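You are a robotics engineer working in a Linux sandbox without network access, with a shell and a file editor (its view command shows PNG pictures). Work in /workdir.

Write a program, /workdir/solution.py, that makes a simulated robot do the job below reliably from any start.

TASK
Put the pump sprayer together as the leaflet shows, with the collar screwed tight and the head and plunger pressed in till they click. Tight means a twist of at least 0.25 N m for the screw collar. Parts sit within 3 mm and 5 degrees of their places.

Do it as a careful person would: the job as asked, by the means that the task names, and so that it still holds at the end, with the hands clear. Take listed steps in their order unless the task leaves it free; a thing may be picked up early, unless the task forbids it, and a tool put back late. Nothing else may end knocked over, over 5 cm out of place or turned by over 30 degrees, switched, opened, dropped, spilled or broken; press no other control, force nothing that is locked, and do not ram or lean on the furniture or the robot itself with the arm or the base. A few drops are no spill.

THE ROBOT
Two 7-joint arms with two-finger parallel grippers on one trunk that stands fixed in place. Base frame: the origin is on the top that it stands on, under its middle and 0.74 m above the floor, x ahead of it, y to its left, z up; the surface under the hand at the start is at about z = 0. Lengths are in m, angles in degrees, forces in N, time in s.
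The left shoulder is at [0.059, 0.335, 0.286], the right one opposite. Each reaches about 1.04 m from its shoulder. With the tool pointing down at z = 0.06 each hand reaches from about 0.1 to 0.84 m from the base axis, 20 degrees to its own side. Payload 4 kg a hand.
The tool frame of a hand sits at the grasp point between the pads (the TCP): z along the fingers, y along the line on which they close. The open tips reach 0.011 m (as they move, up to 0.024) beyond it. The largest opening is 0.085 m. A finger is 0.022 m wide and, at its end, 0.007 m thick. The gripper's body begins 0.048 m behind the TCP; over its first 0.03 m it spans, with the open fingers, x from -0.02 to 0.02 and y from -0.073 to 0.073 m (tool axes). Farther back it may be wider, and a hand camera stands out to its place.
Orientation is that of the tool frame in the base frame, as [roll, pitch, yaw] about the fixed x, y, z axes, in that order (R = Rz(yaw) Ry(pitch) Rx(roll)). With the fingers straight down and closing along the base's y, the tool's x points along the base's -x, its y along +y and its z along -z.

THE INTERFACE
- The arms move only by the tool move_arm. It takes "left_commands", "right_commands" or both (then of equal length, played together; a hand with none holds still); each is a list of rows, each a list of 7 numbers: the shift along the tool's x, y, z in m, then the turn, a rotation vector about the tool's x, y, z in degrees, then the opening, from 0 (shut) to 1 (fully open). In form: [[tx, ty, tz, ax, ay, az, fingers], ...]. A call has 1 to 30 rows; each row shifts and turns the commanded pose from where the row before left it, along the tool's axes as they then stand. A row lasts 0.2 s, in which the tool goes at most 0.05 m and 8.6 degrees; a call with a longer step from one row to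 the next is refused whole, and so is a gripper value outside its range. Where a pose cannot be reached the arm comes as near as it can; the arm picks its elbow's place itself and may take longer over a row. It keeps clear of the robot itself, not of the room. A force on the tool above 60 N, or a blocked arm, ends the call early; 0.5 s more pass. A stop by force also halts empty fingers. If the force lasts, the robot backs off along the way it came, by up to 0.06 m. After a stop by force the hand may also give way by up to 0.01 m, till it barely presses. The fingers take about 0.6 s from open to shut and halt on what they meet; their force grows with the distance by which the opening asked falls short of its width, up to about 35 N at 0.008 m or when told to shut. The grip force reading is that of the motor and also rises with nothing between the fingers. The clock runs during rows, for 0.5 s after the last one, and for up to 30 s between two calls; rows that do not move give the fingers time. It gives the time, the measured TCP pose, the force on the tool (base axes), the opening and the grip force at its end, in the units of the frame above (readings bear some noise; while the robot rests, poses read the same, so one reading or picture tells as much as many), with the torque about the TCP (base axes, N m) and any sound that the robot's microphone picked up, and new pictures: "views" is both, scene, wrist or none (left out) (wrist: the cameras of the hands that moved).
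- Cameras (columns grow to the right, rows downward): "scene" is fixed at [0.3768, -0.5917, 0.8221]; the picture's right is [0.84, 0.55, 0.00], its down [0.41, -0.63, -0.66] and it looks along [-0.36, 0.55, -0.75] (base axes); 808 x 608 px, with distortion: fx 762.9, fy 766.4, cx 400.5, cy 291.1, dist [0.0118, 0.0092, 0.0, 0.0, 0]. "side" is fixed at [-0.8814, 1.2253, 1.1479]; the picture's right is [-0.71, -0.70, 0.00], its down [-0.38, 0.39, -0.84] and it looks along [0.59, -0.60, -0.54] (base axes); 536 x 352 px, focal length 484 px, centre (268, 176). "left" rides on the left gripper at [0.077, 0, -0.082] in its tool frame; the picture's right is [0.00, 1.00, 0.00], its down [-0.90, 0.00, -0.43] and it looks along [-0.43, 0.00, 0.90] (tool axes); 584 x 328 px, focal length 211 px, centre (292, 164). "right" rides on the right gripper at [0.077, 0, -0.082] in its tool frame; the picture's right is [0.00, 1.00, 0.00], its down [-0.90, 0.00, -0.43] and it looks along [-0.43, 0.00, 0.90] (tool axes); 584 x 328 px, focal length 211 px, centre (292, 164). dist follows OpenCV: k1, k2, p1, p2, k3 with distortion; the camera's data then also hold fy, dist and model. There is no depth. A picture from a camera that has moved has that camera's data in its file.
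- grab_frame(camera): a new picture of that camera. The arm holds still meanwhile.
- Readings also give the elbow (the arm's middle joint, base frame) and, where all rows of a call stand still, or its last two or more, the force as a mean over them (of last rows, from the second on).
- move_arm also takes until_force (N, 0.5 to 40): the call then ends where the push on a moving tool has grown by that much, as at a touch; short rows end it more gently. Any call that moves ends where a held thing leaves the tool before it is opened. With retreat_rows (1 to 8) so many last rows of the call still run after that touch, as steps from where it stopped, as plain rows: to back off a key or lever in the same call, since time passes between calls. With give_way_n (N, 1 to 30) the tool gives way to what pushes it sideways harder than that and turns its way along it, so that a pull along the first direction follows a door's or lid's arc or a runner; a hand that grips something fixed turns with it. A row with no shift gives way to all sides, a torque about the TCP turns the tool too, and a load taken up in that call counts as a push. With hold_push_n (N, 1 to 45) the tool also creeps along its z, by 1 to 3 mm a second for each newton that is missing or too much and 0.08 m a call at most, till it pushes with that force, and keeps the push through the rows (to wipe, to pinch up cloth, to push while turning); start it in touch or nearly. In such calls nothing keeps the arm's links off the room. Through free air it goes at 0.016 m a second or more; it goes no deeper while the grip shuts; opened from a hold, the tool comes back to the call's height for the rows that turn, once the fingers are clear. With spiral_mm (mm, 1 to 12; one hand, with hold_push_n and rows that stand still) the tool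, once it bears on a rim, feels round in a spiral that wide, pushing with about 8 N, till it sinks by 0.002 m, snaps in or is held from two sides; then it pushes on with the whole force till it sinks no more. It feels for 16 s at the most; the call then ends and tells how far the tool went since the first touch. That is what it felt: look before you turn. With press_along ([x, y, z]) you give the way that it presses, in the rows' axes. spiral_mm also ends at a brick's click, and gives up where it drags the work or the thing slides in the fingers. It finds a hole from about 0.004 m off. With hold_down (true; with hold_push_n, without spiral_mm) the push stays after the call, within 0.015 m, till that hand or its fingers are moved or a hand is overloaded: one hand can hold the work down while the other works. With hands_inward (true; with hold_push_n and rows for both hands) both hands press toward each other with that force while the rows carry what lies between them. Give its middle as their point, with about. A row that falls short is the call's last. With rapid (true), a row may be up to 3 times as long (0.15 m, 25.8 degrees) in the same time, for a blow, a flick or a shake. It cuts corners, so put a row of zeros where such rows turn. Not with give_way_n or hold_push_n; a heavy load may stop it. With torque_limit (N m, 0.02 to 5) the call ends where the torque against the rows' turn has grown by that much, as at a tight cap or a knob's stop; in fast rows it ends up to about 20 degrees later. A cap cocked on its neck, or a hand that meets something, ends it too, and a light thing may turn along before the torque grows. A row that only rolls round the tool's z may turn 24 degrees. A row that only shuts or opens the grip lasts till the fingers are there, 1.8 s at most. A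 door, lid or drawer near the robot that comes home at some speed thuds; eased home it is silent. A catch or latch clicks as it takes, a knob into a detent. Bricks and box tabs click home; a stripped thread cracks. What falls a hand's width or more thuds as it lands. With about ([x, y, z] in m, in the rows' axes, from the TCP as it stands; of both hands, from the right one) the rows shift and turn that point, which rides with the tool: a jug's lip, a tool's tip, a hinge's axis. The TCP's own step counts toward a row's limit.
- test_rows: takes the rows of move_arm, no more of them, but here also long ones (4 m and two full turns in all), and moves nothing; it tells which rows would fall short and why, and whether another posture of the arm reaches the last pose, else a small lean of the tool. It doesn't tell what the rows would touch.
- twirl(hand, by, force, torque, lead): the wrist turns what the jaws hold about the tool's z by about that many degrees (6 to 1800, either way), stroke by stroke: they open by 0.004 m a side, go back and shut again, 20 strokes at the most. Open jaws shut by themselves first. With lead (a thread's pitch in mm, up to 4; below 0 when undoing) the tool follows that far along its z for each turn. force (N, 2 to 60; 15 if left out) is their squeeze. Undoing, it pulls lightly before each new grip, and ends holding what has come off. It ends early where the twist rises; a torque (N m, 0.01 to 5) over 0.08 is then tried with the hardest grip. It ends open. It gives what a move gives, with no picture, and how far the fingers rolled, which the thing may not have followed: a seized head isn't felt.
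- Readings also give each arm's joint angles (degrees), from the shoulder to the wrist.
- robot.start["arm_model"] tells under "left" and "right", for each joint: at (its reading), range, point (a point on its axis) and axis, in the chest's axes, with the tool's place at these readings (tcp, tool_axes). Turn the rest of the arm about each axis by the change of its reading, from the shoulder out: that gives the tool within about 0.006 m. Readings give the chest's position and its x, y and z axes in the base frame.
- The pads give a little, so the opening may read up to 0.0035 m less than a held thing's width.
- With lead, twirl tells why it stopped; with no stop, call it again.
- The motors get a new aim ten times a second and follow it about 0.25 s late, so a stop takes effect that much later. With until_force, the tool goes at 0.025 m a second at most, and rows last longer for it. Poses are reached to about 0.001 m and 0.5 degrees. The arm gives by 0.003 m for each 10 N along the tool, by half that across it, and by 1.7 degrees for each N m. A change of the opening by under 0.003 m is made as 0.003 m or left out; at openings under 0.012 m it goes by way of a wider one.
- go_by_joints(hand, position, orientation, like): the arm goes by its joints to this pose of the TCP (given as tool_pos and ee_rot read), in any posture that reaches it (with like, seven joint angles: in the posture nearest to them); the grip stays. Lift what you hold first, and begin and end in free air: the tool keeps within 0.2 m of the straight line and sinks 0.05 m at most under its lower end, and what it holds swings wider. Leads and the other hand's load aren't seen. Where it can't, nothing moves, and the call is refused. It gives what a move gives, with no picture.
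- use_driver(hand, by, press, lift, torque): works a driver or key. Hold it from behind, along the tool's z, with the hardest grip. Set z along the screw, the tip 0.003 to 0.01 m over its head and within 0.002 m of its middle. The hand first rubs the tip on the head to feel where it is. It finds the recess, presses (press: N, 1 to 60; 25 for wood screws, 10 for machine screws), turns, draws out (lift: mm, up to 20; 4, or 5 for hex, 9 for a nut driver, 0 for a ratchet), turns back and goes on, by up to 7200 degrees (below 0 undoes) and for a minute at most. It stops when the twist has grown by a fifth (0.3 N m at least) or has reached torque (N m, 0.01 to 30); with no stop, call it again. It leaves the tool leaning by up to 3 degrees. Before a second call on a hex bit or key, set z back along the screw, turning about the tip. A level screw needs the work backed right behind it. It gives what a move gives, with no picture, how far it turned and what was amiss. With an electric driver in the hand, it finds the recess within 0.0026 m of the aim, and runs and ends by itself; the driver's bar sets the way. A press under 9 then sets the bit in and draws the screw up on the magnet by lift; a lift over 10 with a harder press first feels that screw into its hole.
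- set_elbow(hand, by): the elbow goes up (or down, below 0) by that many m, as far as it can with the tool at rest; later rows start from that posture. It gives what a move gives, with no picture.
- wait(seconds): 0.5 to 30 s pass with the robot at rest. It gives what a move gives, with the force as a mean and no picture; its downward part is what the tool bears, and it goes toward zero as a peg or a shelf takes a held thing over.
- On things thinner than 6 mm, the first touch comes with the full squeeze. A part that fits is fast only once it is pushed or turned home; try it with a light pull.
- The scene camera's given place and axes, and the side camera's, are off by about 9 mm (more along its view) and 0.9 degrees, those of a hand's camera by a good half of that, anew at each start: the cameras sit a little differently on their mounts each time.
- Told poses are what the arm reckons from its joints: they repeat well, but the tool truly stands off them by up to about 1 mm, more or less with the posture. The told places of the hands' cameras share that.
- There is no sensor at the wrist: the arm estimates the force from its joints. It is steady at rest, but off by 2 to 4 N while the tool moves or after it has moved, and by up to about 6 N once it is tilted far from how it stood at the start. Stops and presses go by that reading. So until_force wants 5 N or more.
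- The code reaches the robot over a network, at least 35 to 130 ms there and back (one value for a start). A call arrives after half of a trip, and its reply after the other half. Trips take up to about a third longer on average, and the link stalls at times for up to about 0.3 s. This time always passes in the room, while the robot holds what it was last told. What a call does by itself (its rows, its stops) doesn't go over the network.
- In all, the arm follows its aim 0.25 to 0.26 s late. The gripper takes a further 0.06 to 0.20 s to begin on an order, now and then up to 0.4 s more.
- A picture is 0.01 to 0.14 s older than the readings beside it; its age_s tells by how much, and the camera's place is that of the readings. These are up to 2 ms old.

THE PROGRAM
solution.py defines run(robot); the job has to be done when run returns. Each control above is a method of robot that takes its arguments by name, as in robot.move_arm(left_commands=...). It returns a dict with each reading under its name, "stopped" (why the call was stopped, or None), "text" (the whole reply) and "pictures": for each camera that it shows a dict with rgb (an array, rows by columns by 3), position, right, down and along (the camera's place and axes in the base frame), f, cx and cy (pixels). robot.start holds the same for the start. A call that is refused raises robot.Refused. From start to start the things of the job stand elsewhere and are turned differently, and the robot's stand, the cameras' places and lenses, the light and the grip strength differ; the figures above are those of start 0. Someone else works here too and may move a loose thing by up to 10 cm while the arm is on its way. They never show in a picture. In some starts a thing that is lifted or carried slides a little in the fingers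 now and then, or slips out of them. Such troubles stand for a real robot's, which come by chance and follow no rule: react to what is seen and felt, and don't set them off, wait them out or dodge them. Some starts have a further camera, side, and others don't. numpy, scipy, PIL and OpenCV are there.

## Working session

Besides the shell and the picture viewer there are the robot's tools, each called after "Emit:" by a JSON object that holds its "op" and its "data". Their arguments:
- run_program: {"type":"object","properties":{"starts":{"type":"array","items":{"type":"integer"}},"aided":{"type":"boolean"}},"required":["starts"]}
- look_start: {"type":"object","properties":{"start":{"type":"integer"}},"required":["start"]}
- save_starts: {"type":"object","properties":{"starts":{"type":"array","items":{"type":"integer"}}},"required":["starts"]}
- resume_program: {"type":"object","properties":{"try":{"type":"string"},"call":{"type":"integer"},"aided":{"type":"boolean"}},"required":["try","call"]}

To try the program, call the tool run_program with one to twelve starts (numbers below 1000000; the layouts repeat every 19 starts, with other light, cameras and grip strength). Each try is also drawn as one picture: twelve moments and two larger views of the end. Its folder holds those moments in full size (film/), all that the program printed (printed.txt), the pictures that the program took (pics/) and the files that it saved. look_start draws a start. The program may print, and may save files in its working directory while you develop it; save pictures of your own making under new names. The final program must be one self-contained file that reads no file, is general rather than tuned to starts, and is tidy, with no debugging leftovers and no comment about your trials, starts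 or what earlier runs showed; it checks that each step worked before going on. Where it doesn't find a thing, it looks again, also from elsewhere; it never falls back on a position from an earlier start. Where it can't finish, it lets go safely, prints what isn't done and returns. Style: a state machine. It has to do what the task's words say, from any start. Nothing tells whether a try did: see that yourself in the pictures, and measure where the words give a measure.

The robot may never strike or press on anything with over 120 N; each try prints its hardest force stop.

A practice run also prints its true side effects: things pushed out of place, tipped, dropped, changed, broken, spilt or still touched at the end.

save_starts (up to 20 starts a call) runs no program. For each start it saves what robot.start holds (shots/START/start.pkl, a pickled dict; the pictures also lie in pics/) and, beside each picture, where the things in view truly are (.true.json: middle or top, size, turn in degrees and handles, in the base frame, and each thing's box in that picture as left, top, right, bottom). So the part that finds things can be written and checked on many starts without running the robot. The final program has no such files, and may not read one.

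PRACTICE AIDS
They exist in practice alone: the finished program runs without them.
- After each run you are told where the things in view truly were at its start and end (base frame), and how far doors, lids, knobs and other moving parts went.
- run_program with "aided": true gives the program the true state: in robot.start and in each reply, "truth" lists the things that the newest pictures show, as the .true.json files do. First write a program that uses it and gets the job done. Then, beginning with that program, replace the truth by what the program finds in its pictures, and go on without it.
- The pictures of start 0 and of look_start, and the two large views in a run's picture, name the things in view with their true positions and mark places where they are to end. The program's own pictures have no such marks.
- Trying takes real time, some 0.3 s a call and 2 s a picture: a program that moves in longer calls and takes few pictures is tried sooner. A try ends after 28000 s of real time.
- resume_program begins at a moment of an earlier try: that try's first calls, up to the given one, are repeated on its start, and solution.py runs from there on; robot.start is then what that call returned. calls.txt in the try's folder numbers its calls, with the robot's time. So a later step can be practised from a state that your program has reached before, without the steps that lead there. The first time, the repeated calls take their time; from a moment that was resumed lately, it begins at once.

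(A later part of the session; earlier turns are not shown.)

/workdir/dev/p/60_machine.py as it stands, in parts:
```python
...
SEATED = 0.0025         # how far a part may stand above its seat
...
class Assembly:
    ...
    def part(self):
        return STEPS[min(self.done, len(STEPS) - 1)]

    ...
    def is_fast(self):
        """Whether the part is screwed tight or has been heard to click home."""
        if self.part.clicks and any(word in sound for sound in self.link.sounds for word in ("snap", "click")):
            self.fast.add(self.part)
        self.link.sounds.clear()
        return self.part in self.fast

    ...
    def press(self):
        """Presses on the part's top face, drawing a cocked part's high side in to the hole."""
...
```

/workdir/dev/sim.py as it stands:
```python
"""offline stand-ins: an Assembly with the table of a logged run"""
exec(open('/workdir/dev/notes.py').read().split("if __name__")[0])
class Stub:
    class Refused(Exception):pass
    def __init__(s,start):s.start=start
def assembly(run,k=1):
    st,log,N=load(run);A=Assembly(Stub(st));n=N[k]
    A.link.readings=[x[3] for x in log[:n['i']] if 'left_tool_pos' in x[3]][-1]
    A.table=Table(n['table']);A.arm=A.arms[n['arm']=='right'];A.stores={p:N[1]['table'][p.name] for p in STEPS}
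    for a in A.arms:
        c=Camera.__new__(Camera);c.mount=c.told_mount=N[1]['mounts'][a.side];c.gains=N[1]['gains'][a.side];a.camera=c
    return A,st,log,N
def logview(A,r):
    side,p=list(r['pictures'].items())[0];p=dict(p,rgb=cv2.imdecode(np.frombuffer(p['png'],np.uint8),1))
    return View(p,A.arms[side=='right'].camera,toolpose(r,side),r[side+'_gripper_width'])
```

```bash
cd /workdir; cat dev/p/45_vision* dev/p/50_finding*
```

```text
# ---------------------------------------------------------------- seeing

EDGE_ERROR = 0.15       # pixels by which a whole outline may be off
FEWEST_POINTS = 25


def ramp(values, zero, one):
    return np.clip((values - zero) / (one - zero), 0, 1)


def colour_maps(rgb):
    """For each colour's name, how well each pixel fits it, from 0 to 1."""
    red, green, blue = np.log(cv2.GaussianBlur(rgb, (0, 0), 0.7) + 8).transpose(2, 0, 1)
    hue, chroma = np.degrees(np.arctan2(green - blue, red - green)), np.hypot(green - blue, red - green)
    light = rgb.mean(2) / np.median(rgb[:len(rgb) * 2 // 3].mean(2))
    plain = ramp(chroma, 0.2, 0.12)

    def tinted(middle, spread, least):
        return ramp(np.abs(hue - middle), spread + 6, spread) * ramp(chroma, least - 0.1, least)

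    return {"red": tinted(4, 20, 0.4), "yellow": tinted(82, 15, 0.4), "green": tinted(118, 18, 0.3),
            "wood": tinted(54, 14, 0.25), "white": plain * ramp(light, 0.95, 1.25),
            "grey": plain * ramp(light, 0.2, 0.35) * ramp(light, 1.65, 1.4),
            "dark": ramp(chroma, 0.3, 0.2) * ramp(light, 0.95, 0.75)}


class Camera:
    """A hand camera's place on the tool, and the gains that make the brightest things in a picture white."""

    def __init__(self, picture, tool):
        axes = Rotation.from_matrix(np.array([picture[name] for name in ("right", "down", "along")]).T)
        self.mount = self.told_mount = np.linalg.inv(tool) @ frame(picture["position"], axes.as_matrix())
        pixels = picture["rgb"].reshape(-1, 3)
        white = pixels[pixels.min(1) >= np.percentile(pixels.min(1), 95)].mean(0)
        self.gains = white.mean() / white


class View:
    """One picture of a hand camera, taken with the tool at a known pose."""

    def __init__(self, picture, camera, tool, width):
        rgb = np.minimum(picture["rgb"] * camera.gains, 255 * camera.gains.min()).astype(np.float32)
        self.camera, self.tool = camera, tool
        self.focal, self.middle = picture["f"], np.array([picture["cx"], picture["cy"]]) - 0.5
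        self.size = np.array(rgb.shape[1::-1])
        self.fingers = [(block, tool) for block in finger_blocks(width)]
        self.colours = colour_maps(rgb)
        smooth = cv2.GaussianBlur(np.sqrt(rgb + 4), (0, 0), 0.7)
        self.slopes = [cv2.Scharr(smooth, -1, dx, 1 - dx, scale=1 / 32) for dx in (1, 0)]
        across = [((self.slopes[0] * math.cos(a) + self.slopes[1] * math.sin(a)) ** 2).sum(2)
                  for a in np.arange(8) * np.pi / 8]
        self.edges = np.array([ramp(np.sqrt(across[k]) - np.sqrt(across[k - 4]), 0.05, 0.5) for k in range(8)])

    @property
    def eye(self):
        return moved(self.tool, self.camera.mount[:3, 3])

    def project(self, points):
        local = moved(np.linalg.inv(self.tool @ self.camera.mount), points)
        return self.focal * local[..., :2] / np.maximum(local[..., 2:], 0.01) + self.middle

    def lookup(self, image, pixels, *layer):
        """The image's values at the nearest pixels; 0 outside the picture."""
        whole = np.rint(pixels).astype(int)
        inside = np.clip(whole, 0, self.size - 1)
        return image[(*layer, inside[..., 1], inside[..., 0])] * (whole == inside).all(-1)

    def shows(self, points, bodies=()):
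        """Which points lie in the picture and behind neither the fingers nor the given (body, pose) pairs."""
        pixels = self.project(points)
        seen = ((pixels > 2) & (pixels < self.size - 3)).all(1)
        for body, pose in (*self.fingers, *bodies) if seen.any() else ():
            local = moved(np.linalg.inv(pose @ body.pose), np.vstack([points, self.eye]))
            seen &= ~body.hides(local[:-1], local[-1], 0.8 * body.rounding + 2e-4)
        return seen

    def veil(self, bodies):
        """Weights for the pixels, low where they may show the fingers or one of the given (body, pose) pairs."""
        weights = np.ones(self.size[::-1], np.float32)
        for body, pose in (*self.fingers, *bodies):
            edge = body.contour(moved(np.linalg.inv(pose @ body.pose), self.eye))[0]
            if len(edge) and body.colour != "wood":
                outline = cv2.convexHull(np.rint(self.project(moved(pose @ body.pose, edge))).astype(np.int32))
                cv2.fillConvexPoly(weights, outline, 0.3)
        return weights

    def contrast(self, pixels, normals):
        """How sharply the colour changes along the normals, at pixels that need not be whole."""
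        slopes = [cv2.remap(slope, pixels.astype(np.float32), None, cv2.INTER_CUBIC) for slope in self.slopes]
        return np.linalg.norm(slopes[0] * normals[..., :1] + slopes[1] * normals[..., 1:], axis=-1)


class Outline:
    """The edges and coloured spots that a thing at a pose should show in a view, in the thing's frame."""

    def __init__(self, view, shape, pose, covers=()):
        self.view, self.pose = view, pose
        points, tangents, self.spots, whole = [], [], [], 0
        for body in shape:
            others = [(other, pose) for other in shape if other is not body] + list(covers)
            eye = moved(np.linalg.inv(pose @ body.pose), view.eye)
            (edge, along), skin = body.contour(eye), body.skin()
            skin = skin[~body.hides(skin, eye, -2e-4)]
            edge_seen, skin_seen = np.split(view.shows(moved(pose @ body.pose, np.r_[edge, skin]), others), [len(edge)])
            points.append(moved(body.pose, edge[edge_seen]))
            tangents.append(along[edge_seen] @ body.pose[:3, :3].T)
            self.spots.append((body.colour, moved(body.pose, skin[skin_seen])))
            whole += len(edge)
        self.points = np.vstack(points)
        self.share = len(self.points) / whole
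        here, ahead = (view.project(moved(pose, self.points + step * np.vstack(tangents))) for step in (0, 1e-4))
        self.normals = unit((ahead - here)[:, ::-1] * (1, -1) + 1e-12)
        self.targets = self.weights = None

    def scores(self, poses):
        """How well the picture bears the thing out, from 0 to 1, at each of many poses near this one."""
        view, spots = self.view, sum(len(points) for _, points in self.spots)
        scores = np.zeros(len(poses))
        if len(self.points) < FEWEST_POINTS or spots < 6:
            return scores
        colour = sum(view.lookup(view.colours[name], view.project(moved(poses, points))).sum(1)
                     for name, points in self.spots) / spots
        hopeful = colour > 0.25
        layers = np.rint(np.arctan2(self.normals[:, 1], self.normals[:, 0]) / (np.pi / 8)).astype(int) % 8
        edges = view.lookup(view.edges, view.project(moved(poses[hopeful], self.points)), layers)
        scores[hopeful] = colour[hopeful] * edges.mean(1)
        return scores

    def snap(self, reach):
        """Pairs each point with the sharpest edge within so many pixels of it."""
        offsets = np.arange(-reach - 0.25, reach + 0.3, 0.25)
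        pixels = self.view.project(moved(self.pose, self.points))
        profile = self.view.contrast(pixels[:, None] + offsets[:, None] * self.normals[:, None], self.normals[:, None])
        inner = profile[:, 1:-1]
        peaks = inner * ((inner > profile[:, :-2]) & (inner >= profile[:, 2:]))
        best = (peaks * np.exp(-(offsets[1:-1] / reach) ** 2)).argmax(1)
        self.targets = pixels + offsets[1:-1][best, None] * self.normals
        self.weights = ramp(peaks[np.arange(len(best)), best], 0.1, 0.6)
        return self

    def errors(self, pose, slack=0.7):
        """Weighted misses of the paired points; those beyond the slack, in pixels, count for less and less."""
        misses = ((self.view.project(moved(pose, self.points)) - self.targets) * self.normals).sum(1)
        eased = np.sign(misses) * slack * np.sqrt(np.log1p((misses / slack) ** 2))
        return eased * self.weights / (EDGE_ERROR * math.sqrt(len(misses)))


def solve(errors, leeway, start):
    """The likeliest changes, given the errors that they leave and how large each may be expected to be."""
    leeway, changes = np.asarray(leeway, float), np.array(start, float)
    free = leeway > 0

    def residuals(shares):
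        changes[free] = shares * leeway[free]
        return np.r_[errors(changes), shares]

    residuals(least_squares(residuals, changes[free] / leeway[free], method="lm", xtol=1e-4).x)
    return changes


def refine(views, shape, pose, about, leeway, covers=(), start=None):
    """Fits a thing's pose to the edges in the views.

    The leeway tells how far it may be from the given pose, as shifts and turns in the frame about.
    The search begins at the pose start, if there is one.
    """
    relative = np.linalg.inv(about) @ pose
    twist = np.zeros(6) if start is None else twist_of(np.linalg.inv(about) @ start @ np.linalg.inv(relative))
    for reach in (3.0, 2.0, 1.5):
        outlines = [Outline(view, shape, about @ twisted(twist) @ relative, covers) for view in views]
        outlines = [outline.snap(reach) for outline in outlines if len(outline.points) >= FEWEST_POINTS]
        if outlines:
            twist = solve(lambda each: np.concatenate([o.errors(about @ twisted(each) @ relative) for o in outlines]),
                          leeway, twist)
    return about @ twisted(twist) @ relative


def score(views, shape, pose, covers=()):
    return scan(views, shape, pose, frame(), frame()[None], covers)[0]


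def grid(*spans):
    """Poses on a grid; each span is the twist's index, how far it goes either way and its step."""
    ticks = [[0.0]] * 6
    for index, reach, step in spans:
        ticks[index] = np.arange(-round(reach / step), round(reach / step) + 1) * step
    return twisted(np.stack(np.meshgrid(*ticks), -1).reshape(-1, 6))


def scan(views, shape, pose, about, moves, covers=()):
    """The best of many moves of a thing, made in the frame about, as (score, pose)."""
    poses = about @ moves @ (np.linalg.inv(about) @ pose)
    scores = np.mean([Outline(view, shape, pose, covers).scores(poses) for view in views], axis=0)
    return scores.max(), poses[scores.argmax()]


def follow(views, shape, pose, about, stages, leeway, covers=()):
    """Scans the stages' moves one after another and then fits the edges; gives (score, pose)."""
    start = pose
    for moves in stages:
        start = scan(views, shape, start, about, moves, covers)[1]
    pose = refine(views, shape, pose, about, leeway, covers, start)
    return score(views, shape, pose, covers), pose


def highest(options):
    return max(options, key=lambda option: option[0], default=(0.0, None))


def best_few(options, count, least=0.0):
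    """The poses of the best among (score, pose) pairs."""
    return [pose for fit, pose in sorted(options, key=lambda option: -option[0])[:count] if fit > least]


# ---------------------------------------------------------------- finding things

SEEN = 0.3              # the score from which a thing counts as seen
SURE = 0.55             # the score at which a search ends early
DOUBT = 0.04            # how much better a slide or a tilt has to fit the picture to be believed
LANDMARKS = ("bottle", *(part.name for part in STEPS))
CELL = 0.04
CELLS = np.stack(np.meshgrid(np.arange(-0.08, 0.62, CELL), np.arange(-0.6, 0.62, CELL), [0.0]), -1).reshape(-1, 3)


def cells_near(pose, radius):
    return CELLS[np.linalg.norm(CELLS[:, :2] - pose[:2, 3], axis=1) < radius]


def has_heading(name, pose):
    """Whether a thing at this pose looks different once it is turned about the vertical."""
    return name == "head" or abs(pose[2, 2]) < 0.99


def level_moves(view, name, pose, reach):
    step = 1.3 * np.linalg.norm(pose[:3, 3] - view.eye) / view.focal
    return grid((0, reach, step), (1, reach, step), (5, 10 * has_heading(name, pose), 2.5))


def locate(view, name, pose, reach, covers):
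    """A thing within reach of where it is expected, at the same height; gives (score, pose)."""
    leeway = (0.02, 0.02, 0, 0, 0, 10 * has_heading(name, pose))
    moves = level_moves(view, name, pose, reach)
    return follow([view], SHAPES[name], pose, frame(pose[:3, 3]), [moves], leeway, covers)


def colour_matches(view, shape, stance, covers, cells):
    """For the cells where a thing's colours stand out best from what is round it, the pose at which they do."""
    veil = view.veil(covers)
    colours = {body.colour: view.colours[body.colour] * veil for body in shape}
    skins = [moved(stance @ body.pose, body.skin()) for body in shape]
    around = (np.vstack(skins)[:, None] + circle(0.012, 0, 0.01)[0]).reshape(-1, 3)
    for body in shape:
        local = moved(np.linalg.inv(stance @ body.pose), np.vstack([around - 0.2 * UP, 100 * UP]))
        around = around[~body.hides(local[:-1], local[-1], 0.005 + body.rounding)]

    def tint(colour, poses, points, count):
        sample = points[np.linspace(0, len(points) - 1, count).astype(int)]
        return view.lookup(colours[colour], view.project(moved(poses, sample))).mean(1)

    found, moves = [], grid((0, 0.016, 0.008), (1, 0.016, 0.008), (5, 180, 7.5))
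    for poses in (frame(cell) @ moves for cell in cells):
        own = np.mean([tint(body.colour, poses, skin, 7) for body, skin in zip(shape, skins)], axis=0)
        scores = own * (1 - tint(shape[0].colour, poses, around, 20)) ** 2
        found.append((scores.max(), poses[scores.argmax()] @ stance))
    return best_few(found, 10)


def candidates(view, name, stance, covers, cells):
    """The likeliest places of a thing in these cells of the table, given how it would stand or lie at the origin."""
    shape = SHAPES[name]
    points = (cells[:, None] + (grid((0, 0.018, 0.0045), (1, 0.018, 0.0045)) @ stance)[:, :3, 3]).reshape(-1, 3)
    tint = view.lookup(view.colours[shape[0].colour], view.project(points))
    tint[tint > 0] *= view.shows(points[tint > 0] + 0.005 * UP, covers)
    cells = cells[tint.reshape(len(cells), -1).mean(1) > 0.02]
    turning = has_heading(name, stance)
    poses = colour_matches(view, shape, stance, covers, cells) if turning else [frame(at) @ stance for at in cells]
    found = [scan([view], shape, pose, frame(pose[:3, 3]), level_moves(view, name, pose, CELL / 2), covers)
             for pose in poses]
    return [locate(view, name, pose, 0.006, covers)[1] for pose in best_few(found, 4, SEEN / 2)]


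def search(views, name, height, covers, cells=CELLS):
    """An upright thing with its top at this height, judged by the two views that show it best; gives (score, pose)."""
    found = []
    for view in views:
        for pose in candidates(view, name, shift(z=height), covers, cells):
            fits = sorted(locate(other, name, pose, 0.003, covers)[0] for other in views)
            found.append((np.mean(fits[-2:]), pose))
        if highest(found)[0] > SURE:
            break
    return highest(found)


def evidence(views, shape, pose, covers):
    """A thing's score in all the views together; it stays low for one that would be mostly hidden."""
    outlines = [Outline(view, shape, pose, covers) for view in views]
    weights = np.array([outline.share ** 2 for outline in outlines])
    return weights @ [outline.scores(pose[None])[0] for outline in outlines] / (weights.sum() + 0.1)


def find_loose(views, part, covers, cells, enough):
    """A part that stands, lies or leans in these cells; gives (score, pose) as soon as a score is enough."""
    shape, found = SHAPES[part.name], []
    for stance in part.rests:
        level = (0.003, 0.003, 0, 0, 0, 3 * has_heading(part.name, stance))
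        rough = [(evidence(views, shape, pose, covers), pose)
                 for view in views for pose in candidates(view, part.name, stance, covers, cells)]
        for pose in best_few(rough, 2):
            pose = refine(views, shape, pose, frame(middle_of(part, pose)), level, covers)
            found.append((evidence(views, shape, pose, covers) + DOUBT, pose))
        if highest(found)[0] > enough:
            return highest(found)
    stages = [grid(*[(axis, 0.01, 0.002) for axis in (0, 1, 2)]), grid(*[(axis, 12, 3) for axis in (3, 4, 5)])]
    for pose in best_few(found, 3):
        for _ in range(2):
            pose = follow(views, shape, pose, frame(middle_of(part, pose)), stages, [0.01] * 3 + [10] * 3, covers)[1]
        found.append((evidence(views, shape, pose, covers), pose))
    return highest(found)


def find_leaflet(views):
    """The leaflet, by the step from the table to the white sheet at its lower corners; gives (score, pose)."""
    sheet = SHAPES["leaflet"][0]
    half = sheet.high[1]

    def fits(poses, margin):
        pairs = [((0, y, margin), (0, y, -margin)) for y in np.linspace(-0.19, 0.19, 12)]
        pairs += [((0, side * (half - margin), z), (0, side * (half + margin), z))
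                  for side in (-1, 1) for z in (0.03, 0.07, 0.11, 0.15)]
        inside, outside = (moved(poses @ sheet.pose, points) for points in zip(*pairs))
        steps = [view.lookup(view.colours["white"], view.project(inside))
                 * (1 - view.lookup(view.colours["white"], view.project(outside))) for view in views]
        return np.sort(np.mean(steps, axis=2), axis=0)[-4:].mean(0)     # the views that show it best

    pose = shift(x=0.4)
    for step, spans in ((0.012, (0.24, 0.3, 45)), (0.004, (0.02, 0.04, 6))):
        poses = pose @ grid((0, spans[0], step), (1, spans[1], step), (5, spans[2], 250 * step))
        scores = fits(poses, 1.2 * step)
        pose = poses[scores.argmax()]
    return scores.max(), pose


def find_heading(views, shape, point, headings, covers):
    """How a fixture is turned about a known point of it; gives (score, pose)."""
    turns = [frame(point) @ turn("z", heading) for heading in headings]
    pose = highest((score(views, shape, each, covers), each) for each in turns)[1]
    pose = refine(views, shape, pose, pose, (0, 0, 0, 0, 0, 3), covers)
    return np.mean(sorted(score([view], shape, pose, covers) for view in views)[-3:]), pose


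def calibrate(views, table, names):
    """Fits the camera's place on the tool together with the places of the named things; gives the latter."""
    camera, poses = views[0].camera, [table[name] for name in names]
    leeway = np.ravel([(0.003, 0.003, 0.007, 0.35, 0.35, 0.35)]
                      + [(0.02, 0.02, 0, 0, 0, 3 * (name == "head")) for name in names])
    changes = np.zeros(len(leeway))

    def adopt(values):
        mount, *moves = twisted(values.reshape(-1, 6))
        camera.mount = camera.told_mount @ mount
        return [pose @ move for pose, move in zip(poses, moves)]

    for reach in (0.024, 0.004):
        outlines, places = [], adopt(changes)
        for view, (index, name) in itertools.product(views, enumerate(names)):
            fit, pose = locate(view, name, places[index], reach, table.covers(name))
            if fit > SEEN:
                outlines.append((index, Outline(view, SHAPES[name], pose, table.covers(name)).snap(1.5)))
        if len(outlines) < len(views) - 1:
            raise Setback("too little was recognised to calibrate the camera")

        def errors(values, slack):
            trial = adopt(values)
            return np.concatenate([outline.errors(trial[index], slack) for index, outline in outlines])

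        for slack in (4.0, 0.7):
            changes = solve(lambda values: errors(values, slack), leeway, changes)
    return dict(zip(names, adopt(changes)))


def track(view, part, grip):
    """Where a held part sits after any slide between the fingers, as (score, pose in the tool frame)."""
    shape, held = SHAPES[part.name], view.tool @ grip
    about = view.tool @ frame((grip @ part.handle.pose)[:3, 3])
    spin = 2.0 if part is HEAD else 0.0
    fit, still = follow([view], shape, held, about, [], (4e-4, 3e-4, 3e-4, 0.3, 0.3, spin / 4))
    shifts, tilts = grid((0, 0.015, 7e-4), (2, 0.03, 7e-4)), grid((3, 9, 0.4), (4, 16, 0.4))
    slid = [follow([view], shape, held, about, stages, (0.003, 5e-4, 0.01, 1.5, 1.5, spin))
            for stages in ((shifts, tilts), (tilts, shifts), (grid((5, 7 * spin, 0.5)), grid((2, 0.03, 5e-4)), tilts))]
    fit, pose = highest([(fit + DOUBT, still), *slid])
    return fit, np.linalg.inv(view.tool) @ pose


def sighting(views, part, seat, covers):
    """How a part sits on the bottle, given its pose if it were home; gives (score, pose)."""
    shape, spin = SHAPES[part.name], 3.0 * (part is HEAD)
    rise = (part.gates[0] - part.seat) / 2
    heights = shift(z=rise) @ grid((0, 0.003, 0.001), (1, 0.003, 0.001), (2, rise + 0.008, 7e-4), (5, 2 * spin, 2))
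    pose = scan(views, shape, seat, seat, heights, covers)[1]
    tilts, shifts = grid((3, 20, 2), (4, 20, 2), (2, 0.004, 0.001)), grid(*[(axis, 0.004, 7e-4) for axis in range(3)])
    fit, level = follow(views, shape, pose, pose, [], (0.003, 0.003, 0.003, 1, 1, spin), covers)
    cocked = follow(views, shape, pose, pose, [tilts, shifts], (0.003, 0.003, 0.003, 8, 8, spin), covers)
    return highest([(fit + DOUBT, level), cocked])
```

```bash
cd /workdir; cat dev/p/60_machine*
```

```text
# ---------------------------------------------------------------- the state machine

LOOKOUTS = tuple(pointing_down((x, y, 0.36), heading) for x, y, heading in (
    (0.22, 0.0, 0), (0.2, 0.0, 150), (0.25, 0.17, 60), (0.25, -0.17, -60), (0.36, 0.0, -100), (0.36, 0.0, 100)))
ALL_SIDES = (-120, 0, 120)
RACK_LEVEL = [(Block("wood", (-1, -1, 0), (1, 1, 0.129)), frame())]   # hides what hangs inside the rack
BARREL_HOLE = shift(x=0.06)     # in the rack, from the plunger's hole
PATIENCE = 70           # the effort spent on one part, in states and costs of setbacks, before the work is given up
REMEDIES = 2            # how often something is tried again before the part is taken afresh
SEATED = 0.0025         # how far a part may stand above its seat
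LEVEL = 4.0             # how far it may be tilted there


class Assembly:
    """Each state is a method that does its work, checks it and returns the next state.

    survey -> calibrate_other_hand -> (approach -> take -> lift -> carry -> aim -> fit -> check) per part -> finish.
    From check a part may go to press, tighten or loosen and is then checked again.
    A setback leads to recover, and from there to another try at the bottle, to put_back or to a search for the part.
    A fallen part goes through inspect, and through lay_down if it lies so that it cannot be put in at once.
    When the patience is spent, give_up frees the hand and the work ends.
    """

    def __init__(self, robot):
        self.link = Link(robot)
        self.arms = [Arm(self.link, side) for side in ("left", "right")]
        self.arm = self.arms[1]
        self.table = Table()
        self.necks = {}                 # the bottle's pose as each arm reckons it
        self.stores = {}                # where the parts waited at first
        self.close_views = []           # of the bottle by the arm at work, since it was last touched
        self.done = 0                   # how many parts are in place
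        self.fast = set()               # the parts that have clicked home or are screwed tight
        self.handle = SEAL.handle       # where the part is taken,
        self.grasp = frame()            # with the tool at this pose in its frame
        self.blocked = []               # the arms and tool poses with which a part could not be taken
        self.taken = self.grip = None   # the held part in the tool's frame: as it was taken, and as last seen
        self.target = None              # the part's pose with its top face at the height of the neck
        self.remedies = 0               # tried since the part was last taken or let go

    def run(self):
        state, effort = self.survey, collections.Counter()
        while state:
            effort[self.part] += 1
            ending = state in (self.give_up, self.finish)
            try:
                state = self.give_up if effort[self.part] > PATIENCE and not ending else state()
            except Setback as setback:
                print(f"{state.__name__} ({self.part.name}): {setback}")
                effort[self.part] += setback.cost
                if isinstance(setback, Blocked) and state in (self.approach, self.take):
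                    self.blocked.append((self.arm, self.table[self.part.name] @ self.grasp))
                state = None if ending else self.recover
        left = ", ".join(part.name for part in STEPS[self.done:])
        print(f"Not done: {left}." if left else "The sprayer is assembled.")

    # ------------------------------------------------------------ what the states share

    @property
    def part(self):
        return STEPS[min(self.done, len(STEPS) - 1)]

    @property
    def holding(self):
        return self.grip is not None and self.arm.width > 0.3 * self.handle.width and self.arm.reading("grip_force") > 5

    @property
    def errand(self):
        """The state that follows once the part is lifted."""
        return self.carry if self.handle is self.part.handle else self.lay_down

    def space(self, arm=None, without=None):
        """An arm's room; for the idle arm, as it will be once the arm at work is parked."""
        arm = arm or self.arm
        other = self.other(arm)
        joints = other.chain.posture(other.rest) if other is self.arm else other.joints
        return Space(arm, other, joints, self.table, without)

    def other(self, arm):
        return self.arms[1 - self.arms.index(arm)]

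    def use(self, arm):
        if arm is not self.arm:
            travel(self.space(), self.arm.rest)
            self.arm, self.close_views = arm, []
            if arm in self.necks:
                self.table["bottle"] = self.necks[arm]

    def plans(self, place, direct=True):
        spaces = [self.space(arm, self.part) for arm in self.arms]
        if direct:
            return direct_plans(spaces, self.arm, self.part, place, self.on_axis("bottle", 0))
        return laying_plans(spaces, self.arm, self.part, place)

    def look_for(self, name, finder, views, fewest=1, enough=SEEN):
        """Puts a thing on the map, looking from one place after another until the finder's score is enough."""
        lookouts = [pose for pose in LOOKOUTS if self.arm.chain.posture(pose) is not None]
        while True:
            fit, pose = finder(views) if len(views) >= fewest else (0.0, None)
            if fit > (enough if lookouts else SEEN):
                self.table[name] = pose
                return
            if not lookouts:
                raise DeadEnd(f"the {name} is nowhere to be seen")
            self.arm.set_opening(FULL_OPENING)
            travel(self.space(), lookouts.pop(0))
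            views.insert(0, self.arm.look())

    def look_round(self, point, spins):
        """Views from over a point, with the hand turned to each of these angles."""
        space, views = self.space(), []
        poses = viewpoints(space, point, spins)
        if len(poses) < 2:
            raise DeadEnd("there is no room to look at it")
        self.arm.set_opening(FULL_OPENING)
        for pose in poses:
            travel(space, pose)
            views.append(self.arm.look())
        return views

    def sweep(self):
        axis = self.table["bottle"][:2, 3]
        return [view for height in (0.32, 0.2) for view in self.look_round((*axis, height), ALL_SIDES)]

    def close_up(self):
        if not self.close_views:
            top = max(pose[2, 3] for pose in self.table.values() if gap(pose, self.table["bottle"]) < 0.03)
            self.close_views = self.look_round((*self.table["bottle"][:2, 3], top + 0.045), (-90, 90))
        return self.close_views

    def on_axis(self, name, height):
        """The upright pose on a thing's axis, so high over the neck, turned as the head has to be."""
        return frame((*self.table[name][:2, 3], NECK_HEIGHT + height), self.table["nest"][:3, :3])

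    def seat(self):
        return self.on_axis("bottle", COLLAR_TIGHT if self.part is COLLAR and COLLAR in self.fast else self.part.seat)

    def measure_host(self):
        """Measures the axis that the part goes on, as the arm at work reckons it; tells whether it was seen."""
        name = self.part.host
        pose, shifts = self.table[name], grid((0, 0.004, 5e-4), (1, 0.004, 5e-4))
        fit, pose = follow(self.close_up(), SHAPES[name], pose, frame(pose[:3, 3]), [shifts],
                           (0.003, 0.003, 0.001, 0, 0, 0), self.table.covers(name))
        if fit > SEEN:
            self.table[name] = pose
        return fit > SEEN

    def relocate(self, reach):
        """Looks at the part again and tells how far it is from where it was thought to be."""
        name = self.part.name
        fit, pose = locate(self.arm.look(), name, self.table[name], reach, self.table.covers(name))
        if fit < SEEN:
            raise Setback("it is not where it was last seen")
        shifted, self.table[name] = gap(pose, self.table[name]), pose
        return shifted

    def check_hold(self):
        if not self.holding:
            raise Setback("it has slipped out of the fingers")

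    def carry_to(self, goal):
        travel(self.space(without=self.part), goal, balls_at(self.part, self.grip))
        self.check_hold()

    def tool_at(self, height):
        """The tool's pose that has the held part's top face so high over the neck."""
        return raised(self.target, height) @ np.linalg.inv(self.grip)

    def hangs(self, pose):
        """Whether the part, at this pose, has yet to pass its last edge."""
        return pose[2, 3] - NECK_HEIGHT > self.part.gates[-1] - 0.005

    def is_fast(self):
        """Whether the part is screwed tight or has been heard to click home."""
        if self.part.clicks and any(word in sound for sound in self.link.sounds for word in ("snap", "click")):
            self.fast.add(self.part)
        self.link.sounds.clear()
        return self.part in self.fast

    def let_go(self):
        self.grip = None
        self.arm.set_opening(self.handle.opening)
        check_free(self.arm.rise(LOOK_HEIGHT))

    # ------------------------------------------------------------ the states

    def survey(self):
        """Finds everything on the table with one hand's camera, and calibrates that camera."""
        for arm in self.arms:
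            check_free(arm.rise(max(0.0, 0.38 - arm.pose[2, 3])))
        self.use(self.other(self.arm))
        table, views = self.table, []

        def look_for_fixture(name, shape, point, headings):
            self.look_for(name, lambda views: find_heading(views, shape, point, headings, table.covers(name)), views)

        def look_for_part(part, more_covers, cells):
            covers = table.covers(part.name) + more_covers
            self.look_for(part.name, lambda views: search(views, part.name, part.stored, covers, cells), views)

        table.clear()
        self.look_for("bottle", lambda views: search(views[:1], "bottle", NECK_HEIGHT, []), views)
        views += self.sweep()
        table.update(calibrate(views, table, ["bottle"]))
        self.look_for("leaflet", find_leaflet, views)
        look_for_fixture("nest", SHAPES["nest"], table["bottle"][:3, 3], range(45, 135, 2))
        for part in (SEAL, COLLAR, HEAD):
            look_for_part(part, [], CELLS)
        look_for_part(PLUNGER, RACK_LEVEL, CELLS)
        look_for_fixture("rack", RACK_TOP, table["plunger"][:3, 3] * (1, 1, 0), range(0, 360, 2))
        look_for_part(BARREL, [], (table["rack"] @ BARREL_HOLE)[None, :3, 3])
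        table["barrel"][:3, :3] = table["rack"][:3, :3]
        table["board"] = raised(table["head"], -HEAD.stored)
        table.update(calibrate(views, table, LANDMARKS))
        self.necks = {self.arm: table["bottle"]}
        return self.calibrate_other_hand

    def calibrate_other_hand(self):
        self.use(self.other(self.arm))
        self.table.update(calibrate(self.sweep(), self.table, LANDMARKS))
        self.necks[self.arm] = self.table["bottle"]
        self.stores = {part: self.table[part.name] for part in STEPS}
        return self.approach

    def search(self):
        """Looks for a part that has been moved or has slipped out of the fingers."""
        part, name = self.part, self.part.name
        covers = self.table.covers(name)

        def finder(views):
            stored = np.mean(sorted(locate(view, name, self.stores[part], 0.005, covers)[0] for view in views)[-2:])
            found = [(stored + DOUBT, self.stores[part]), sighting(views[:2], part, self.seat(), covers)]
            if highest(found)[0] < SURE:
                found.append(find_loose(views, part, covers, CELLS, SURE))
            return highest(found)

        self.look_for(name, finder, [], fewest=2, enough=SURE)
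        self.close_views = []
        if gap(self.table[name], self.table["bottle"]) < 0.02:
            return self.check
        fallen = self.table[name] is not self.stores[part] and (self.taken is not None or tilt(self.table[name]) > 1)
        return self.inspect if fallen else self.approach

    def inspect(self):
        """Looks closely at a part that has fallen, from several sides, to see how it lies."""
        part, name = self.part, self.part.name
        middle = middle_of(part, self.table[name])
        inward = unit((OPEN_AIR - middle) * (1, 1, 0))
        options = itertools.product((middle + 0.115 * UP + aside * inward for aside in (0, 0.05, 0.1, 0.2)),
                                    (self.arm, self.other(self.arm)))
        over, arm = max(options, key=lambda pair: len(viewpoints(self.space(pair[1]), pair[0], ALL_SIDES)))
        self.use(arm)
        views = self.look_round(over, ALL_SIDES)
        fit, pose = find_loose(views, part, self.table.covers(name), cells_near(frame(middle), 0.13), 1.0)
        if fit < SEEN:
            raise DeadEnd("it is not where it seemed to be")
        self.table[name] = pose
        return self.approach

    def approach(self):
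        """Chooses an arm and a grasp, and hovers over the part for a closer look."""
        part, place = self.part, self.table[self.part.name]
        for arm, self.handle, self.grasp in itertools.chain(self.plans(place), self.plans(place, direct=False)):
            if all(arm is not other or angle_between(pose, place @ self.grasp) > 25 for other, pose in self.blocked):
                break
        else:
            self.blocked = []
            raise DeadEnd("there is no way to take it")
        self.use(arm)
        if part.host != "bottle" and not self.measure_host():
            print(f"approach ({part.name}): the {part.host} is not as it was left")
            self.done, self.close_views = self.done - 1, []
            return self.check
        self.arm.set_opening(self.handle.opening)
        travel(self.space(), raised(place @ self.grasp, LOOK_HEIGHT))
        return self.take if self.relocate(0.012) < 0.005 else self.approach

    def take(self):
        """Lowers the open fingers round the part, makes sure that it is still there and grips it."""
        part, arm = self.part, self.arm
        goal = self.table[part.name] @ self.grasp
        check_free(arm.line(raised(goal, 0.032), step=0.02))
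        if arm.feel(goal, 10):
            raise Blocked("the fingers have met something")
        if self.relocate(0.005) > 0.003:
            raise Setback("it has moved")
        arm.set_opening(0.0)
        self.taken = self.grip = self.handle.squared(np.linalg.inv(arm.pose) @ self.table[part.name])
        self.remedies = 0
        if not self.holding:
            raise Setback("the fingers closed on nothing")
        return self.lift

    def lift(self):
        """Draws the part straight up, feeling for the way out if its lower end catches under a rim."""
        arm = self.arm
        clear = arm.pose[2, 3] + lift_from(self.part, self.table[self.part.name])
        for _ in range(REMEDIES):
            caught = arm.feel(raised(arm.pose, clear - arm.pose[2, 3]), 12)
            self.check_hold()
            if not caught:
                return self.errand
            arm.press(8, 3, way=UP, spiral_mm=3)
        print(f"lift ({self.part.name}): it is caught")
        return self.put_back

    def lay_down(self):
        """Sets a part that lay awkwardly down on a free spot, so that it can be taken the right way."""
        arm, space, load = self.arm, self.space(without=self.part), balls_at(self.part, self.grip)
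        ways = itertools.islice(layings(space, self.part, self.grip, self.handle.opening), 16)
        goals = [goal for goal in ways if space.route(arm.joints, raised(goal, 0.04), arm.width, load)]
        if not goals:
            raise Setback("there is no place to lay it down")
        goal = next((goal for goal in goals if any(self.plans(goal @ self.grip))), goals[0])
        self.carry_to(raised(goal, 0.04))
        arm.feel(goal, 6)
        self.table[self.part.name] = arm.pose @ self.grip
        self.let_go()
        return self.inspect

    def carry(self):
        """Brings the part over the bottle and sees how it sits in the fingers there."""
        part, arm = self.part, self.arm
        self.target = best_placing(self.space(without=part), part, np.linalg.inv(self.grip),
                                   self.on_axis(part.host, 0), arm.joints[6])
        if self.target is None:
            raise Setback("there is no way to place it")
        self.carry_to(self.tool_at(part.gates[0] + 0.025))
        if part is not SEAL:
            fit, grip = track(arm.look(), part, self.taken)
            self.grip = grip if fit > SEEN else self.taken
        return self.aim

    def aim(self):
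        """Brings the part to just over its hole; one that takes a hard push must be seen to be still in line."""
        part, arm = self.part, self.arm
        self.close_views = []
        check_free(arm.line(self.tool_at(part.gates[0] + 0.012), step=0.007))
        arm.feel(self.tool_at(part.gates[0] + 0.004), 7)
        self.check_hold()
        if part.clicks and self.remedies < REMEDIES:
            fit, grip = track(arm.look(), part, self.grip)
            if fit > SEEN and (angle_between(grip, self.grip) > 1.5 or gap(grip, self.grip) > 0.0015):
                raise Setback("it has slid in the fingers")
        return self.fit

    def fit(self):
        """Lowers the part into its place, feeling for the hole if an edge catches, and pushes it home."""
        part, arm = self.part, self.arm
        for height in (*(gate + 0.004 for gate in part.gates[1:]), part.seat - 0.004):
            if part is COLLAR and height < part.gates[1]:
                self.target[:2, 3] = self.table["bottle"][:2, 3]    # once over the barrel, it has to meet the thread
            if arm.feel(self.tool_at(height), 7):
                break
        self.check_hold()
        if part is not SEAL:
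            for _ in part.gates:
                if self.hangs(arm.pose @ self.grip):
                    arm.press(part.push, 3, spiral_mm=4 * (1 + self.remedies))
            if self.hangs(arm.pose @ self.grip):
                raise Setback("it does not find its hole")
            proud = (arm.pose @ self.grip)[2, 3] - self.seat()[2, 3]
            if not self.is_fast() if part.clicks else proud > SEATED:
                arm.press(part.push, 8)
        self.table[part.name] = arm.pose @ self.grip
        self.remedies = 0
        self.let_go()
        return self.check

    def check(self):
        """Measures how the part sits on the bottle and decides what it still needs."""
        part, seat = self.part, self.seat()
        fit, pose = sighting(self.close_up(), part, seat, self.table.covers(part.name))
        if fit < SEEN:
            raise Setback("it is not on the bottle")
        self.table[part.name] = pose
        proud = pose[2, 3] - seat[2, 3]
        seated = proud < SEATED and tilt(pose) < LEVEL
        if self.is_fast():
            if not seated and part is COLLAR:
                return self.loosen
            if not seated and self.remedies < REMEDIES:
                return self.press
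        elif part is not SEAL and self.hangs(pose):
            return self.approach
        elif part.clicks:               # it sticks by now, so a pull on it would lift the bottle
            askew = part is HEAD and abs(pose[2, 0]) > math.sin(math.radians(1.2))
            return self.give_up if self.remedies >= 5 * REMEDIES else self.level if askew else self.press
        elif not seated:
            return self.press if self.remedies < REMEDIES else self.approach
        elif part is COLLAR:
            past_thread = proud < -0.006
            return self.approach if past_thread or self.remedies >= REMEDIES else self.tighten
        self.done, self.remedies, self.blocked, self.taken = self.done + 1, 0, [], None
        return self.approach if self.done < len(STEPS) else self.finish

    def touch(self, spot, width):
        """Sets both fingertips down on a spot of the part, so far apart and side by side across its slope."""
        arm, top = self.arm, self.table[self.part.name]
        spot = moved(top, spot)
        along = bearing(top[:3, 0]) if self.part is HEAD else bearing(top[:3, 2]) + 90
        ahead = bearing(spot - arm.chain.shoulder)
        goal = pointing_down(spot, ahead + wrapped(along - ahead, 180)) @ shift(z=-fingertip(width))
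        self.remedies += 1
        self.close_views = []
        arm.set_opening(width)
        travel(self.space(), raised(goal, 0.03))
        arm.feel(raised(goal, -0.005), 6)

    def press(self):
        """Presses on the part's top face, drawing a cocked part's high side in to the hole."""
        part, arm = self.part, self.arm
        self.touch((0, 0, 0), part.handle.width - 0.013)
        for _ in range(5):
            before = arm.pose[2, 3]
            arm.press(1.5 * part.push, 8, way=unit(self.table[part.name][:3, 2] * (2, 2, -1)))
            if self.is_fast() or before - arm.pose[2, 3] < 0.001:
                break
        arm.rise(0.04)
        return self.check

    def level(self):
        """Eases the high end of a jammed head down to the level: its lance, or its handle beside the trigger."""
        slope = self.table["head"][2, 0]
        lever, width = (0.036, 0.0) if slope > 0 else (-0.04, 0.016)
        self.touch((lever, 0, -0.005), width)
        height = self.arm.pose[2, 3] - lever * slope - 0.001    # the pads and the nest give by so much
        for force in range(10, 43, 4):
            if self.arm.pose[2, 3] > height:
                self.arm.press(force, 3)
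        self.arm.rise(0.04)
        return self.check

    def twirl_collar(self, degrees, calls):
        """Turns the collar stroke by stroke; tells whether the twist rose to the torque that was set."""
        arm, top = self.arm, self.table["collar"][:3, 3]
        goal = frame(top) @ COLLAR.handle.grasp(bearing(top - arm.chain.shoulder), 0)
        self.remedies += 1
        self.close_views = []
        self.handle = COLLAR.handle
        arm.set_opening(self.handle.opening)
        travel(self.space(), raised(goal, LOOK_HEIGHT))
        check_free(arm.line(raised(goal, 0.025), step=0.02))
        if arm.feel(goal, 10):
            raise Blocked("the fingers have met something")
        torque = TIGHTENING if degrees > 0 else 2 * TIGHTENING
        replies = (self.link.call("twirl", hand=arm.side, by=degrees, force=25, torque=torque,
                                  lead=math.copysign(THREAD_PITCH, degrees)) for _ in range(calls))
        tight = any("rose to the torque" in (reply["stopped"] or "") for reply in replies)
        self.let_go()
        return tight

    def tighten(self):
        if self.twirl_collar(1500, 3):
            self.fast.add(COLLAR)
        return self.check

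    def loosen(self):
        """Undoes a collar that went tight before it was down, so that its thread can start afresh."""
        self.twirl_collar(-720, 1)
        self.fast.remove(COLLAR)
        return self.check

    def recover(self):
        """Backs off after a setback and takes up the work from what the hand holds."""
        if not self.stores:
            return self.survey
        if not self.holding:
            self.let_go()
            return self.search
        held = self.arm.pose @ self.grip
        if gap(held, self.table["bottle"]) < 0.03:
            self.arm.feel(raised(self.arm.pose, NECK_HEIGHT + self.part.gates[0] + 0.025 - held[2, 3]), 20)
        self.remedies += 1
        return self.errand if self.remedies <= REMEDIES else self.put_back

    def put_back(self):
        """Returns the held part to where it was taken from."""
        arm, goal = self.arm, self.table[self.part.name] @ np.linalg.inv(self.grip)
        if gap(arm.pose, goal) > 0.015:
            self.carry_to(raised(goal, lift_from(self.part, self.table[self.part.name])))
        if arm.feel(goal, 7) and arm.pose[2, 3] - goal[2, 3] > 0.01:
            arm.press(8, 3, spiral_mm=6)
            arm.feel(raised(arm.pose, goal[2, 3] - arm.pose[2, 3]), 7)
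        self.let_go()
        return self.search

    def give_up(self):
        if self.holding:
            self.put_back()
        else:
            self.let_go()
        return self.finish

    def finish(self):
        travel(self.space(), self.arm.rest)


def run(robot):
    Assembly(robot).run()
```

```bash
cd /workdir; cat dev/trace.py dev/build.sh dev/t_survey.py; ps aux | grep python | head; ls -la /tmp/survey.txt
```

```text
# ---- development wrapper
import pickle, traceback, time as _time
LOG=[];NOTES=[]
def pack(r):
    r={k:v for k,v in r.items() if k not in('text',)}
    if r.get('pictures'): r['pictures']={k:{**{a:b for a,b in p.items() if a!='rgb'},'png':cv2.imencode('.png',p['rgb'])[1].tobytes()} for k,p in r['pictures'].items()}
    return r
class Spy:
    def __init__(s,robot): s._r=robot;s.start=robot.start;s.Refused=robot.Refused;s.tag=''
    def __getattr__(s,n):
        def f(**kw):
            try:r=getattr(s._r,n)(**kw)
            except s.Refused as e: LOG.append((s.tag,n,kw,{'refused':str(e)}));raise
            LOG.append((s.tag,n,kw,pack(r)))
            return {k:v for k,v in r.items() if k!='truth'}
        return f
STATES='survey calibrate_other_hand search approach take carry aim fit check press tighten loosen recover give_up finish lift put_back inspect lay_down set_down turn_over straighten level'.split()
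def _wrap(name):
    fn=getattr(Assembly,name)
    def g(self):
        spy=self.link.robot;spy.tag=self.part.name+':'+name;part=self.part;t=_time.process_time();err=None
        try: return fn(self)
        except Setback as e: err=str(e);raise
        finally:
            NOTES.append(dict(i=len(LOG),state=name,part=part.name,err=err,table={k:v.copy() for k,v in self.table.items()},grip=None if self.grip is None else self.grip.copy(),taken=None if self.taken is None else self.taken.copy(),arm=self.arm.side,
                mounts={a.side:a.camera.mount.copy() for a in self.arms if a.camera},gains={a.side:a.camera.gains for a in self.arms if a.camera},cpu=_time.process_time()-t,time=self.link.readings.get('time'),scores=SCORES[:]));SCORES.clear()
    g.__name__=name;setattr(Assembly,name,g)
for _n in STATES:
    if hasattr(Assembly,_n):_wrap(_n)
SCORES=[]
def _rec(name):
    fn=globals()[name]
    def g(*a,**k):
        r=fn(*a,**k);SCORES.append((name,round(float(r[0]),2)));return r
    globals()[name]=g
for _n in('sighting','track','search','find_loose','find_leaflet',"find_heading"):_rec(_n)
_mh=Assembly.measure_host
def _mh2(self):
    global follow
    f=follow;_rec('follow')
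    try: return _mh(self)
    finally: follow=f
Assembly.measure_host=_mh2
def run(robot):
    spy=Spy(robot)
    try: Assembly(spy).run()
    finally:
        pickle.dump((pack(robot.start),LOG),open('log.pkl','wb'));pickle.dump(NOTES,open('notes.pkl','wb'))
#!/bin/sh
cd /workdir; cat dev/p/[1-6]*.py > dev/final.py
if [ "$1" = final ]; then cp dev/final.py solution.py; else cat dev/final.py dev/trace.py $1 > solution.py; fi
python -m pyflakes dev/final.py 2>/dev/null; python -c "exec(open('/workdir/solution.py').read())" && wc -l solution.py
"""replays the pictures of each logged survey through the present survey state"""
exec(open('/workdir/dev/sim.py').read())
S=[]
def rec(name):
    fn=globals()[name]
    def g(*a,**k):
        r=fn(*a,**k);S.append(round(float(r[0]),2));return r
    globals()[name]=g
for n_ in('search','find_leaflet','find_heading'):rec(n_)
def travel(*a,**k):pass
def job(run):
    st,log,N=load(run);n=N[0];A=Assembly(Stub(st));S.clear()
    shots=[r for t,_,kw,r in log[:n['i']] if r.get('pictures')]
    def look(arm):
        if not shots:raise Setback('no more pictures')
        r=shots.pop(0);A.link.readings=r;p=r['pictures'][arm.side];p=dict(p,rgb=cv2.imdecode(np.frombuffer(p['png'],np.uint8),1))
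        arm.camera=arm.camera or Camera(p,arm.pose);return View(p,arm.camera,arm.pose,arm.width)
    Arm.look=look;Arm.rise=Arm.set_opening=lambda *a:{'stopped':None}
    A.sweep=lambda:[A.arm.look() for _ in range(min(6,len(shots)))]
    t=time.process_time()
    try:A.survey()
    except Setback as e:return run,str(e),S[:]
    T=A.table;ref=N[1]['table'] if 'barrel' in N[1]['table'] else T
    return run[1:3]+'.'+run[9:],S[:],[round(gap(T[p.name],ref[p.name])*1e3) for p in STEPS],round(bearing(T['rack'][:3,0])-90,1),round(bearing(T['nest'][:3,0])-90,1),round(time.process_time()-t)
if __name__=='__main__':
    runs={f.split('start')[1].split('/')[0]:f.split('/')[3] for f in sorted(glob.glob('/workdir/runs/0[1-9]*/notes.pkl')) if int(f.split('/')[3][:3])>=18 and (lambda N:N and N[0]['state']=='survey' and len(N)>1)(pickle.load(open(f,'rb')))}
    with Pool(2) as P:R=P.map(job,list(runs.values()),1)
    print([r for r in R if len(r)==3]);R=[r for r in R if len(r)>3];print(len(R),[r for r in R if len(r[1])!=9]);R=[r for r in R if len(r[1])==9]
    for k,nm in enumerate('bottle leaflet nest seal collar head plunger rack barrel'.split()):print(nm,sorted((r[1][k],r[0]) for r in R)[:4],np.median([r[1][k] for r in R]))
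    print(sorted(((max(r[2]),r[0],r[2]) for r in R),reverse=True)[:5])
    for k in(3,4,5):print(sorted(((abs(r[k]),r[0]) for r in R),reverse=True)[:4])
agent    11056  0.0  0.0   4320  2604 ?        S    07:45   0:00 grep python
-rw-r--r-- 1 agent agent 0 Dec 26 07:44 /tmp/survey.txt
```

```bash
cd /workdir; python - <<'E'
import re
p='dev/p/60_machine.py';s=open(p).read()
s=s.replace("From check a part may go to press, tighten or loosen and is then checked again.","From check a part may go to press, level, tighten or loosen and is then checked again.")
s=s.replace("""            if not self.is_fast() if part.clicks else proud > SEATED:
                arm.press(part.push, 8)""","""            home = self.is_fast() if part.clicks else proud <= SEATED
            if not home:
                arm.press(part.push, 8)""")
open(p,'w').write(s)
E
dev/build.sh; cat dev/sim.py | head -60; cat dev/notes.py
```

```text
1791 solution.py
"""offline stand-ins: an Assembly with the table of a logged run"""
exec(open('/workdir/dev/notes.py').read().split("if __name__")[0])
class Stub:
    class Refused(Exception):pass
    def __init__(s,start):s.start=start
def assembly(run,k=1):
    st,log,N=load(run);A=Assembly(Stub(st));n=N[k]
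    A.link.readings=[x[3] for x in log[:n['i']] if 'left_tool_pos' in x[3]][-1]
    A.table=Table(n['table']);A.arm=A.arms[n['arm']=='right'];A.stores={p:N[1]['table'][p.name] for p in STEPS}
    for a in A.arms:
        c=Camera.__new__(Camera);c.mount=c.told_mount=N[1]['mounts'][a.side];c.gains=N[1]['gains'][a.side];a.camera=c
    return A,st,log,N
def logview(A,r):
    side,p=list(r['pictures'].items())[0];p=dict(p,rgb=cv2.imdecode(np.frombuffer(p['png'],np.uint8),1))
    return View(p,A.arms[side=='right'].camera,toolpose(r,side),r[side+'_gripper_width'])
"""notes.py RUN [from [to]] : states with estimates against the truth"""
exec(open('/workdir/dev/data.py').read())
def load(run):
    st,log=pickle.load(open(f'/workdir/runs/{run}/log.pkl','rb'));N=pickle.load(open(f'/workdir/runs/{run}/notes.pkl','rb'));return st,log,N
def truth_at(st,log,i):
    truth={t['name']:t for t in st.get('truth') or []}
    for t,n,kw,r in log[:i]:
        if n!='test_rows':truth.update({x['name']:x for x in r.get('truth') or []})
    return truth
SIZE={'seal':0.012,'barrel':0.156,'collar':0.022,'head':0.031,'plunger':0.118}
def centre(name,pose): return moved(pose,(0.002*(name=='head'),0,-SIZE[name]/2))
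if __name__=='__main__':
    st,log,N=load(sys.argv[1]);a=int(sys.argv[2]) if len(sys.argv)>2 else 0;b=int(sys.argv[3]) if len(sys.argv)>3 else 10**6
    for n in N:
        if not a<=n['i']<=b:continue
        tr=truth_at(st,log,n['i']).get(NAMES[n['part']]);o=''
        r=[x[3] for x in log[:n['i']] if 'left_tool_pos' in x[3]][-1]
        pose=toolpose(r,n['arm'])@n['grip'] if n['grip'] is not None else n['table'].get(n['part'])
        if pose is not None:
            o='est %s t%.0f'%(centre(n['part'],pose).round(3),tilt(pose))
            if tr and n['state'] not in('fit','tighten','press','take'):o+=' err %s t%d'%(((centre(n['part'],pose)-tr['centre'])*1e3).round(1),tr['tilt'])
        print(n['i'],'%.0fs'%n['time'],'cpu%.0f'%n['cpu'],n['arm'][0],n['part'],n['state'],o,*[s[1] for s in n['scores']],(n['err'] or '')[:60])
```

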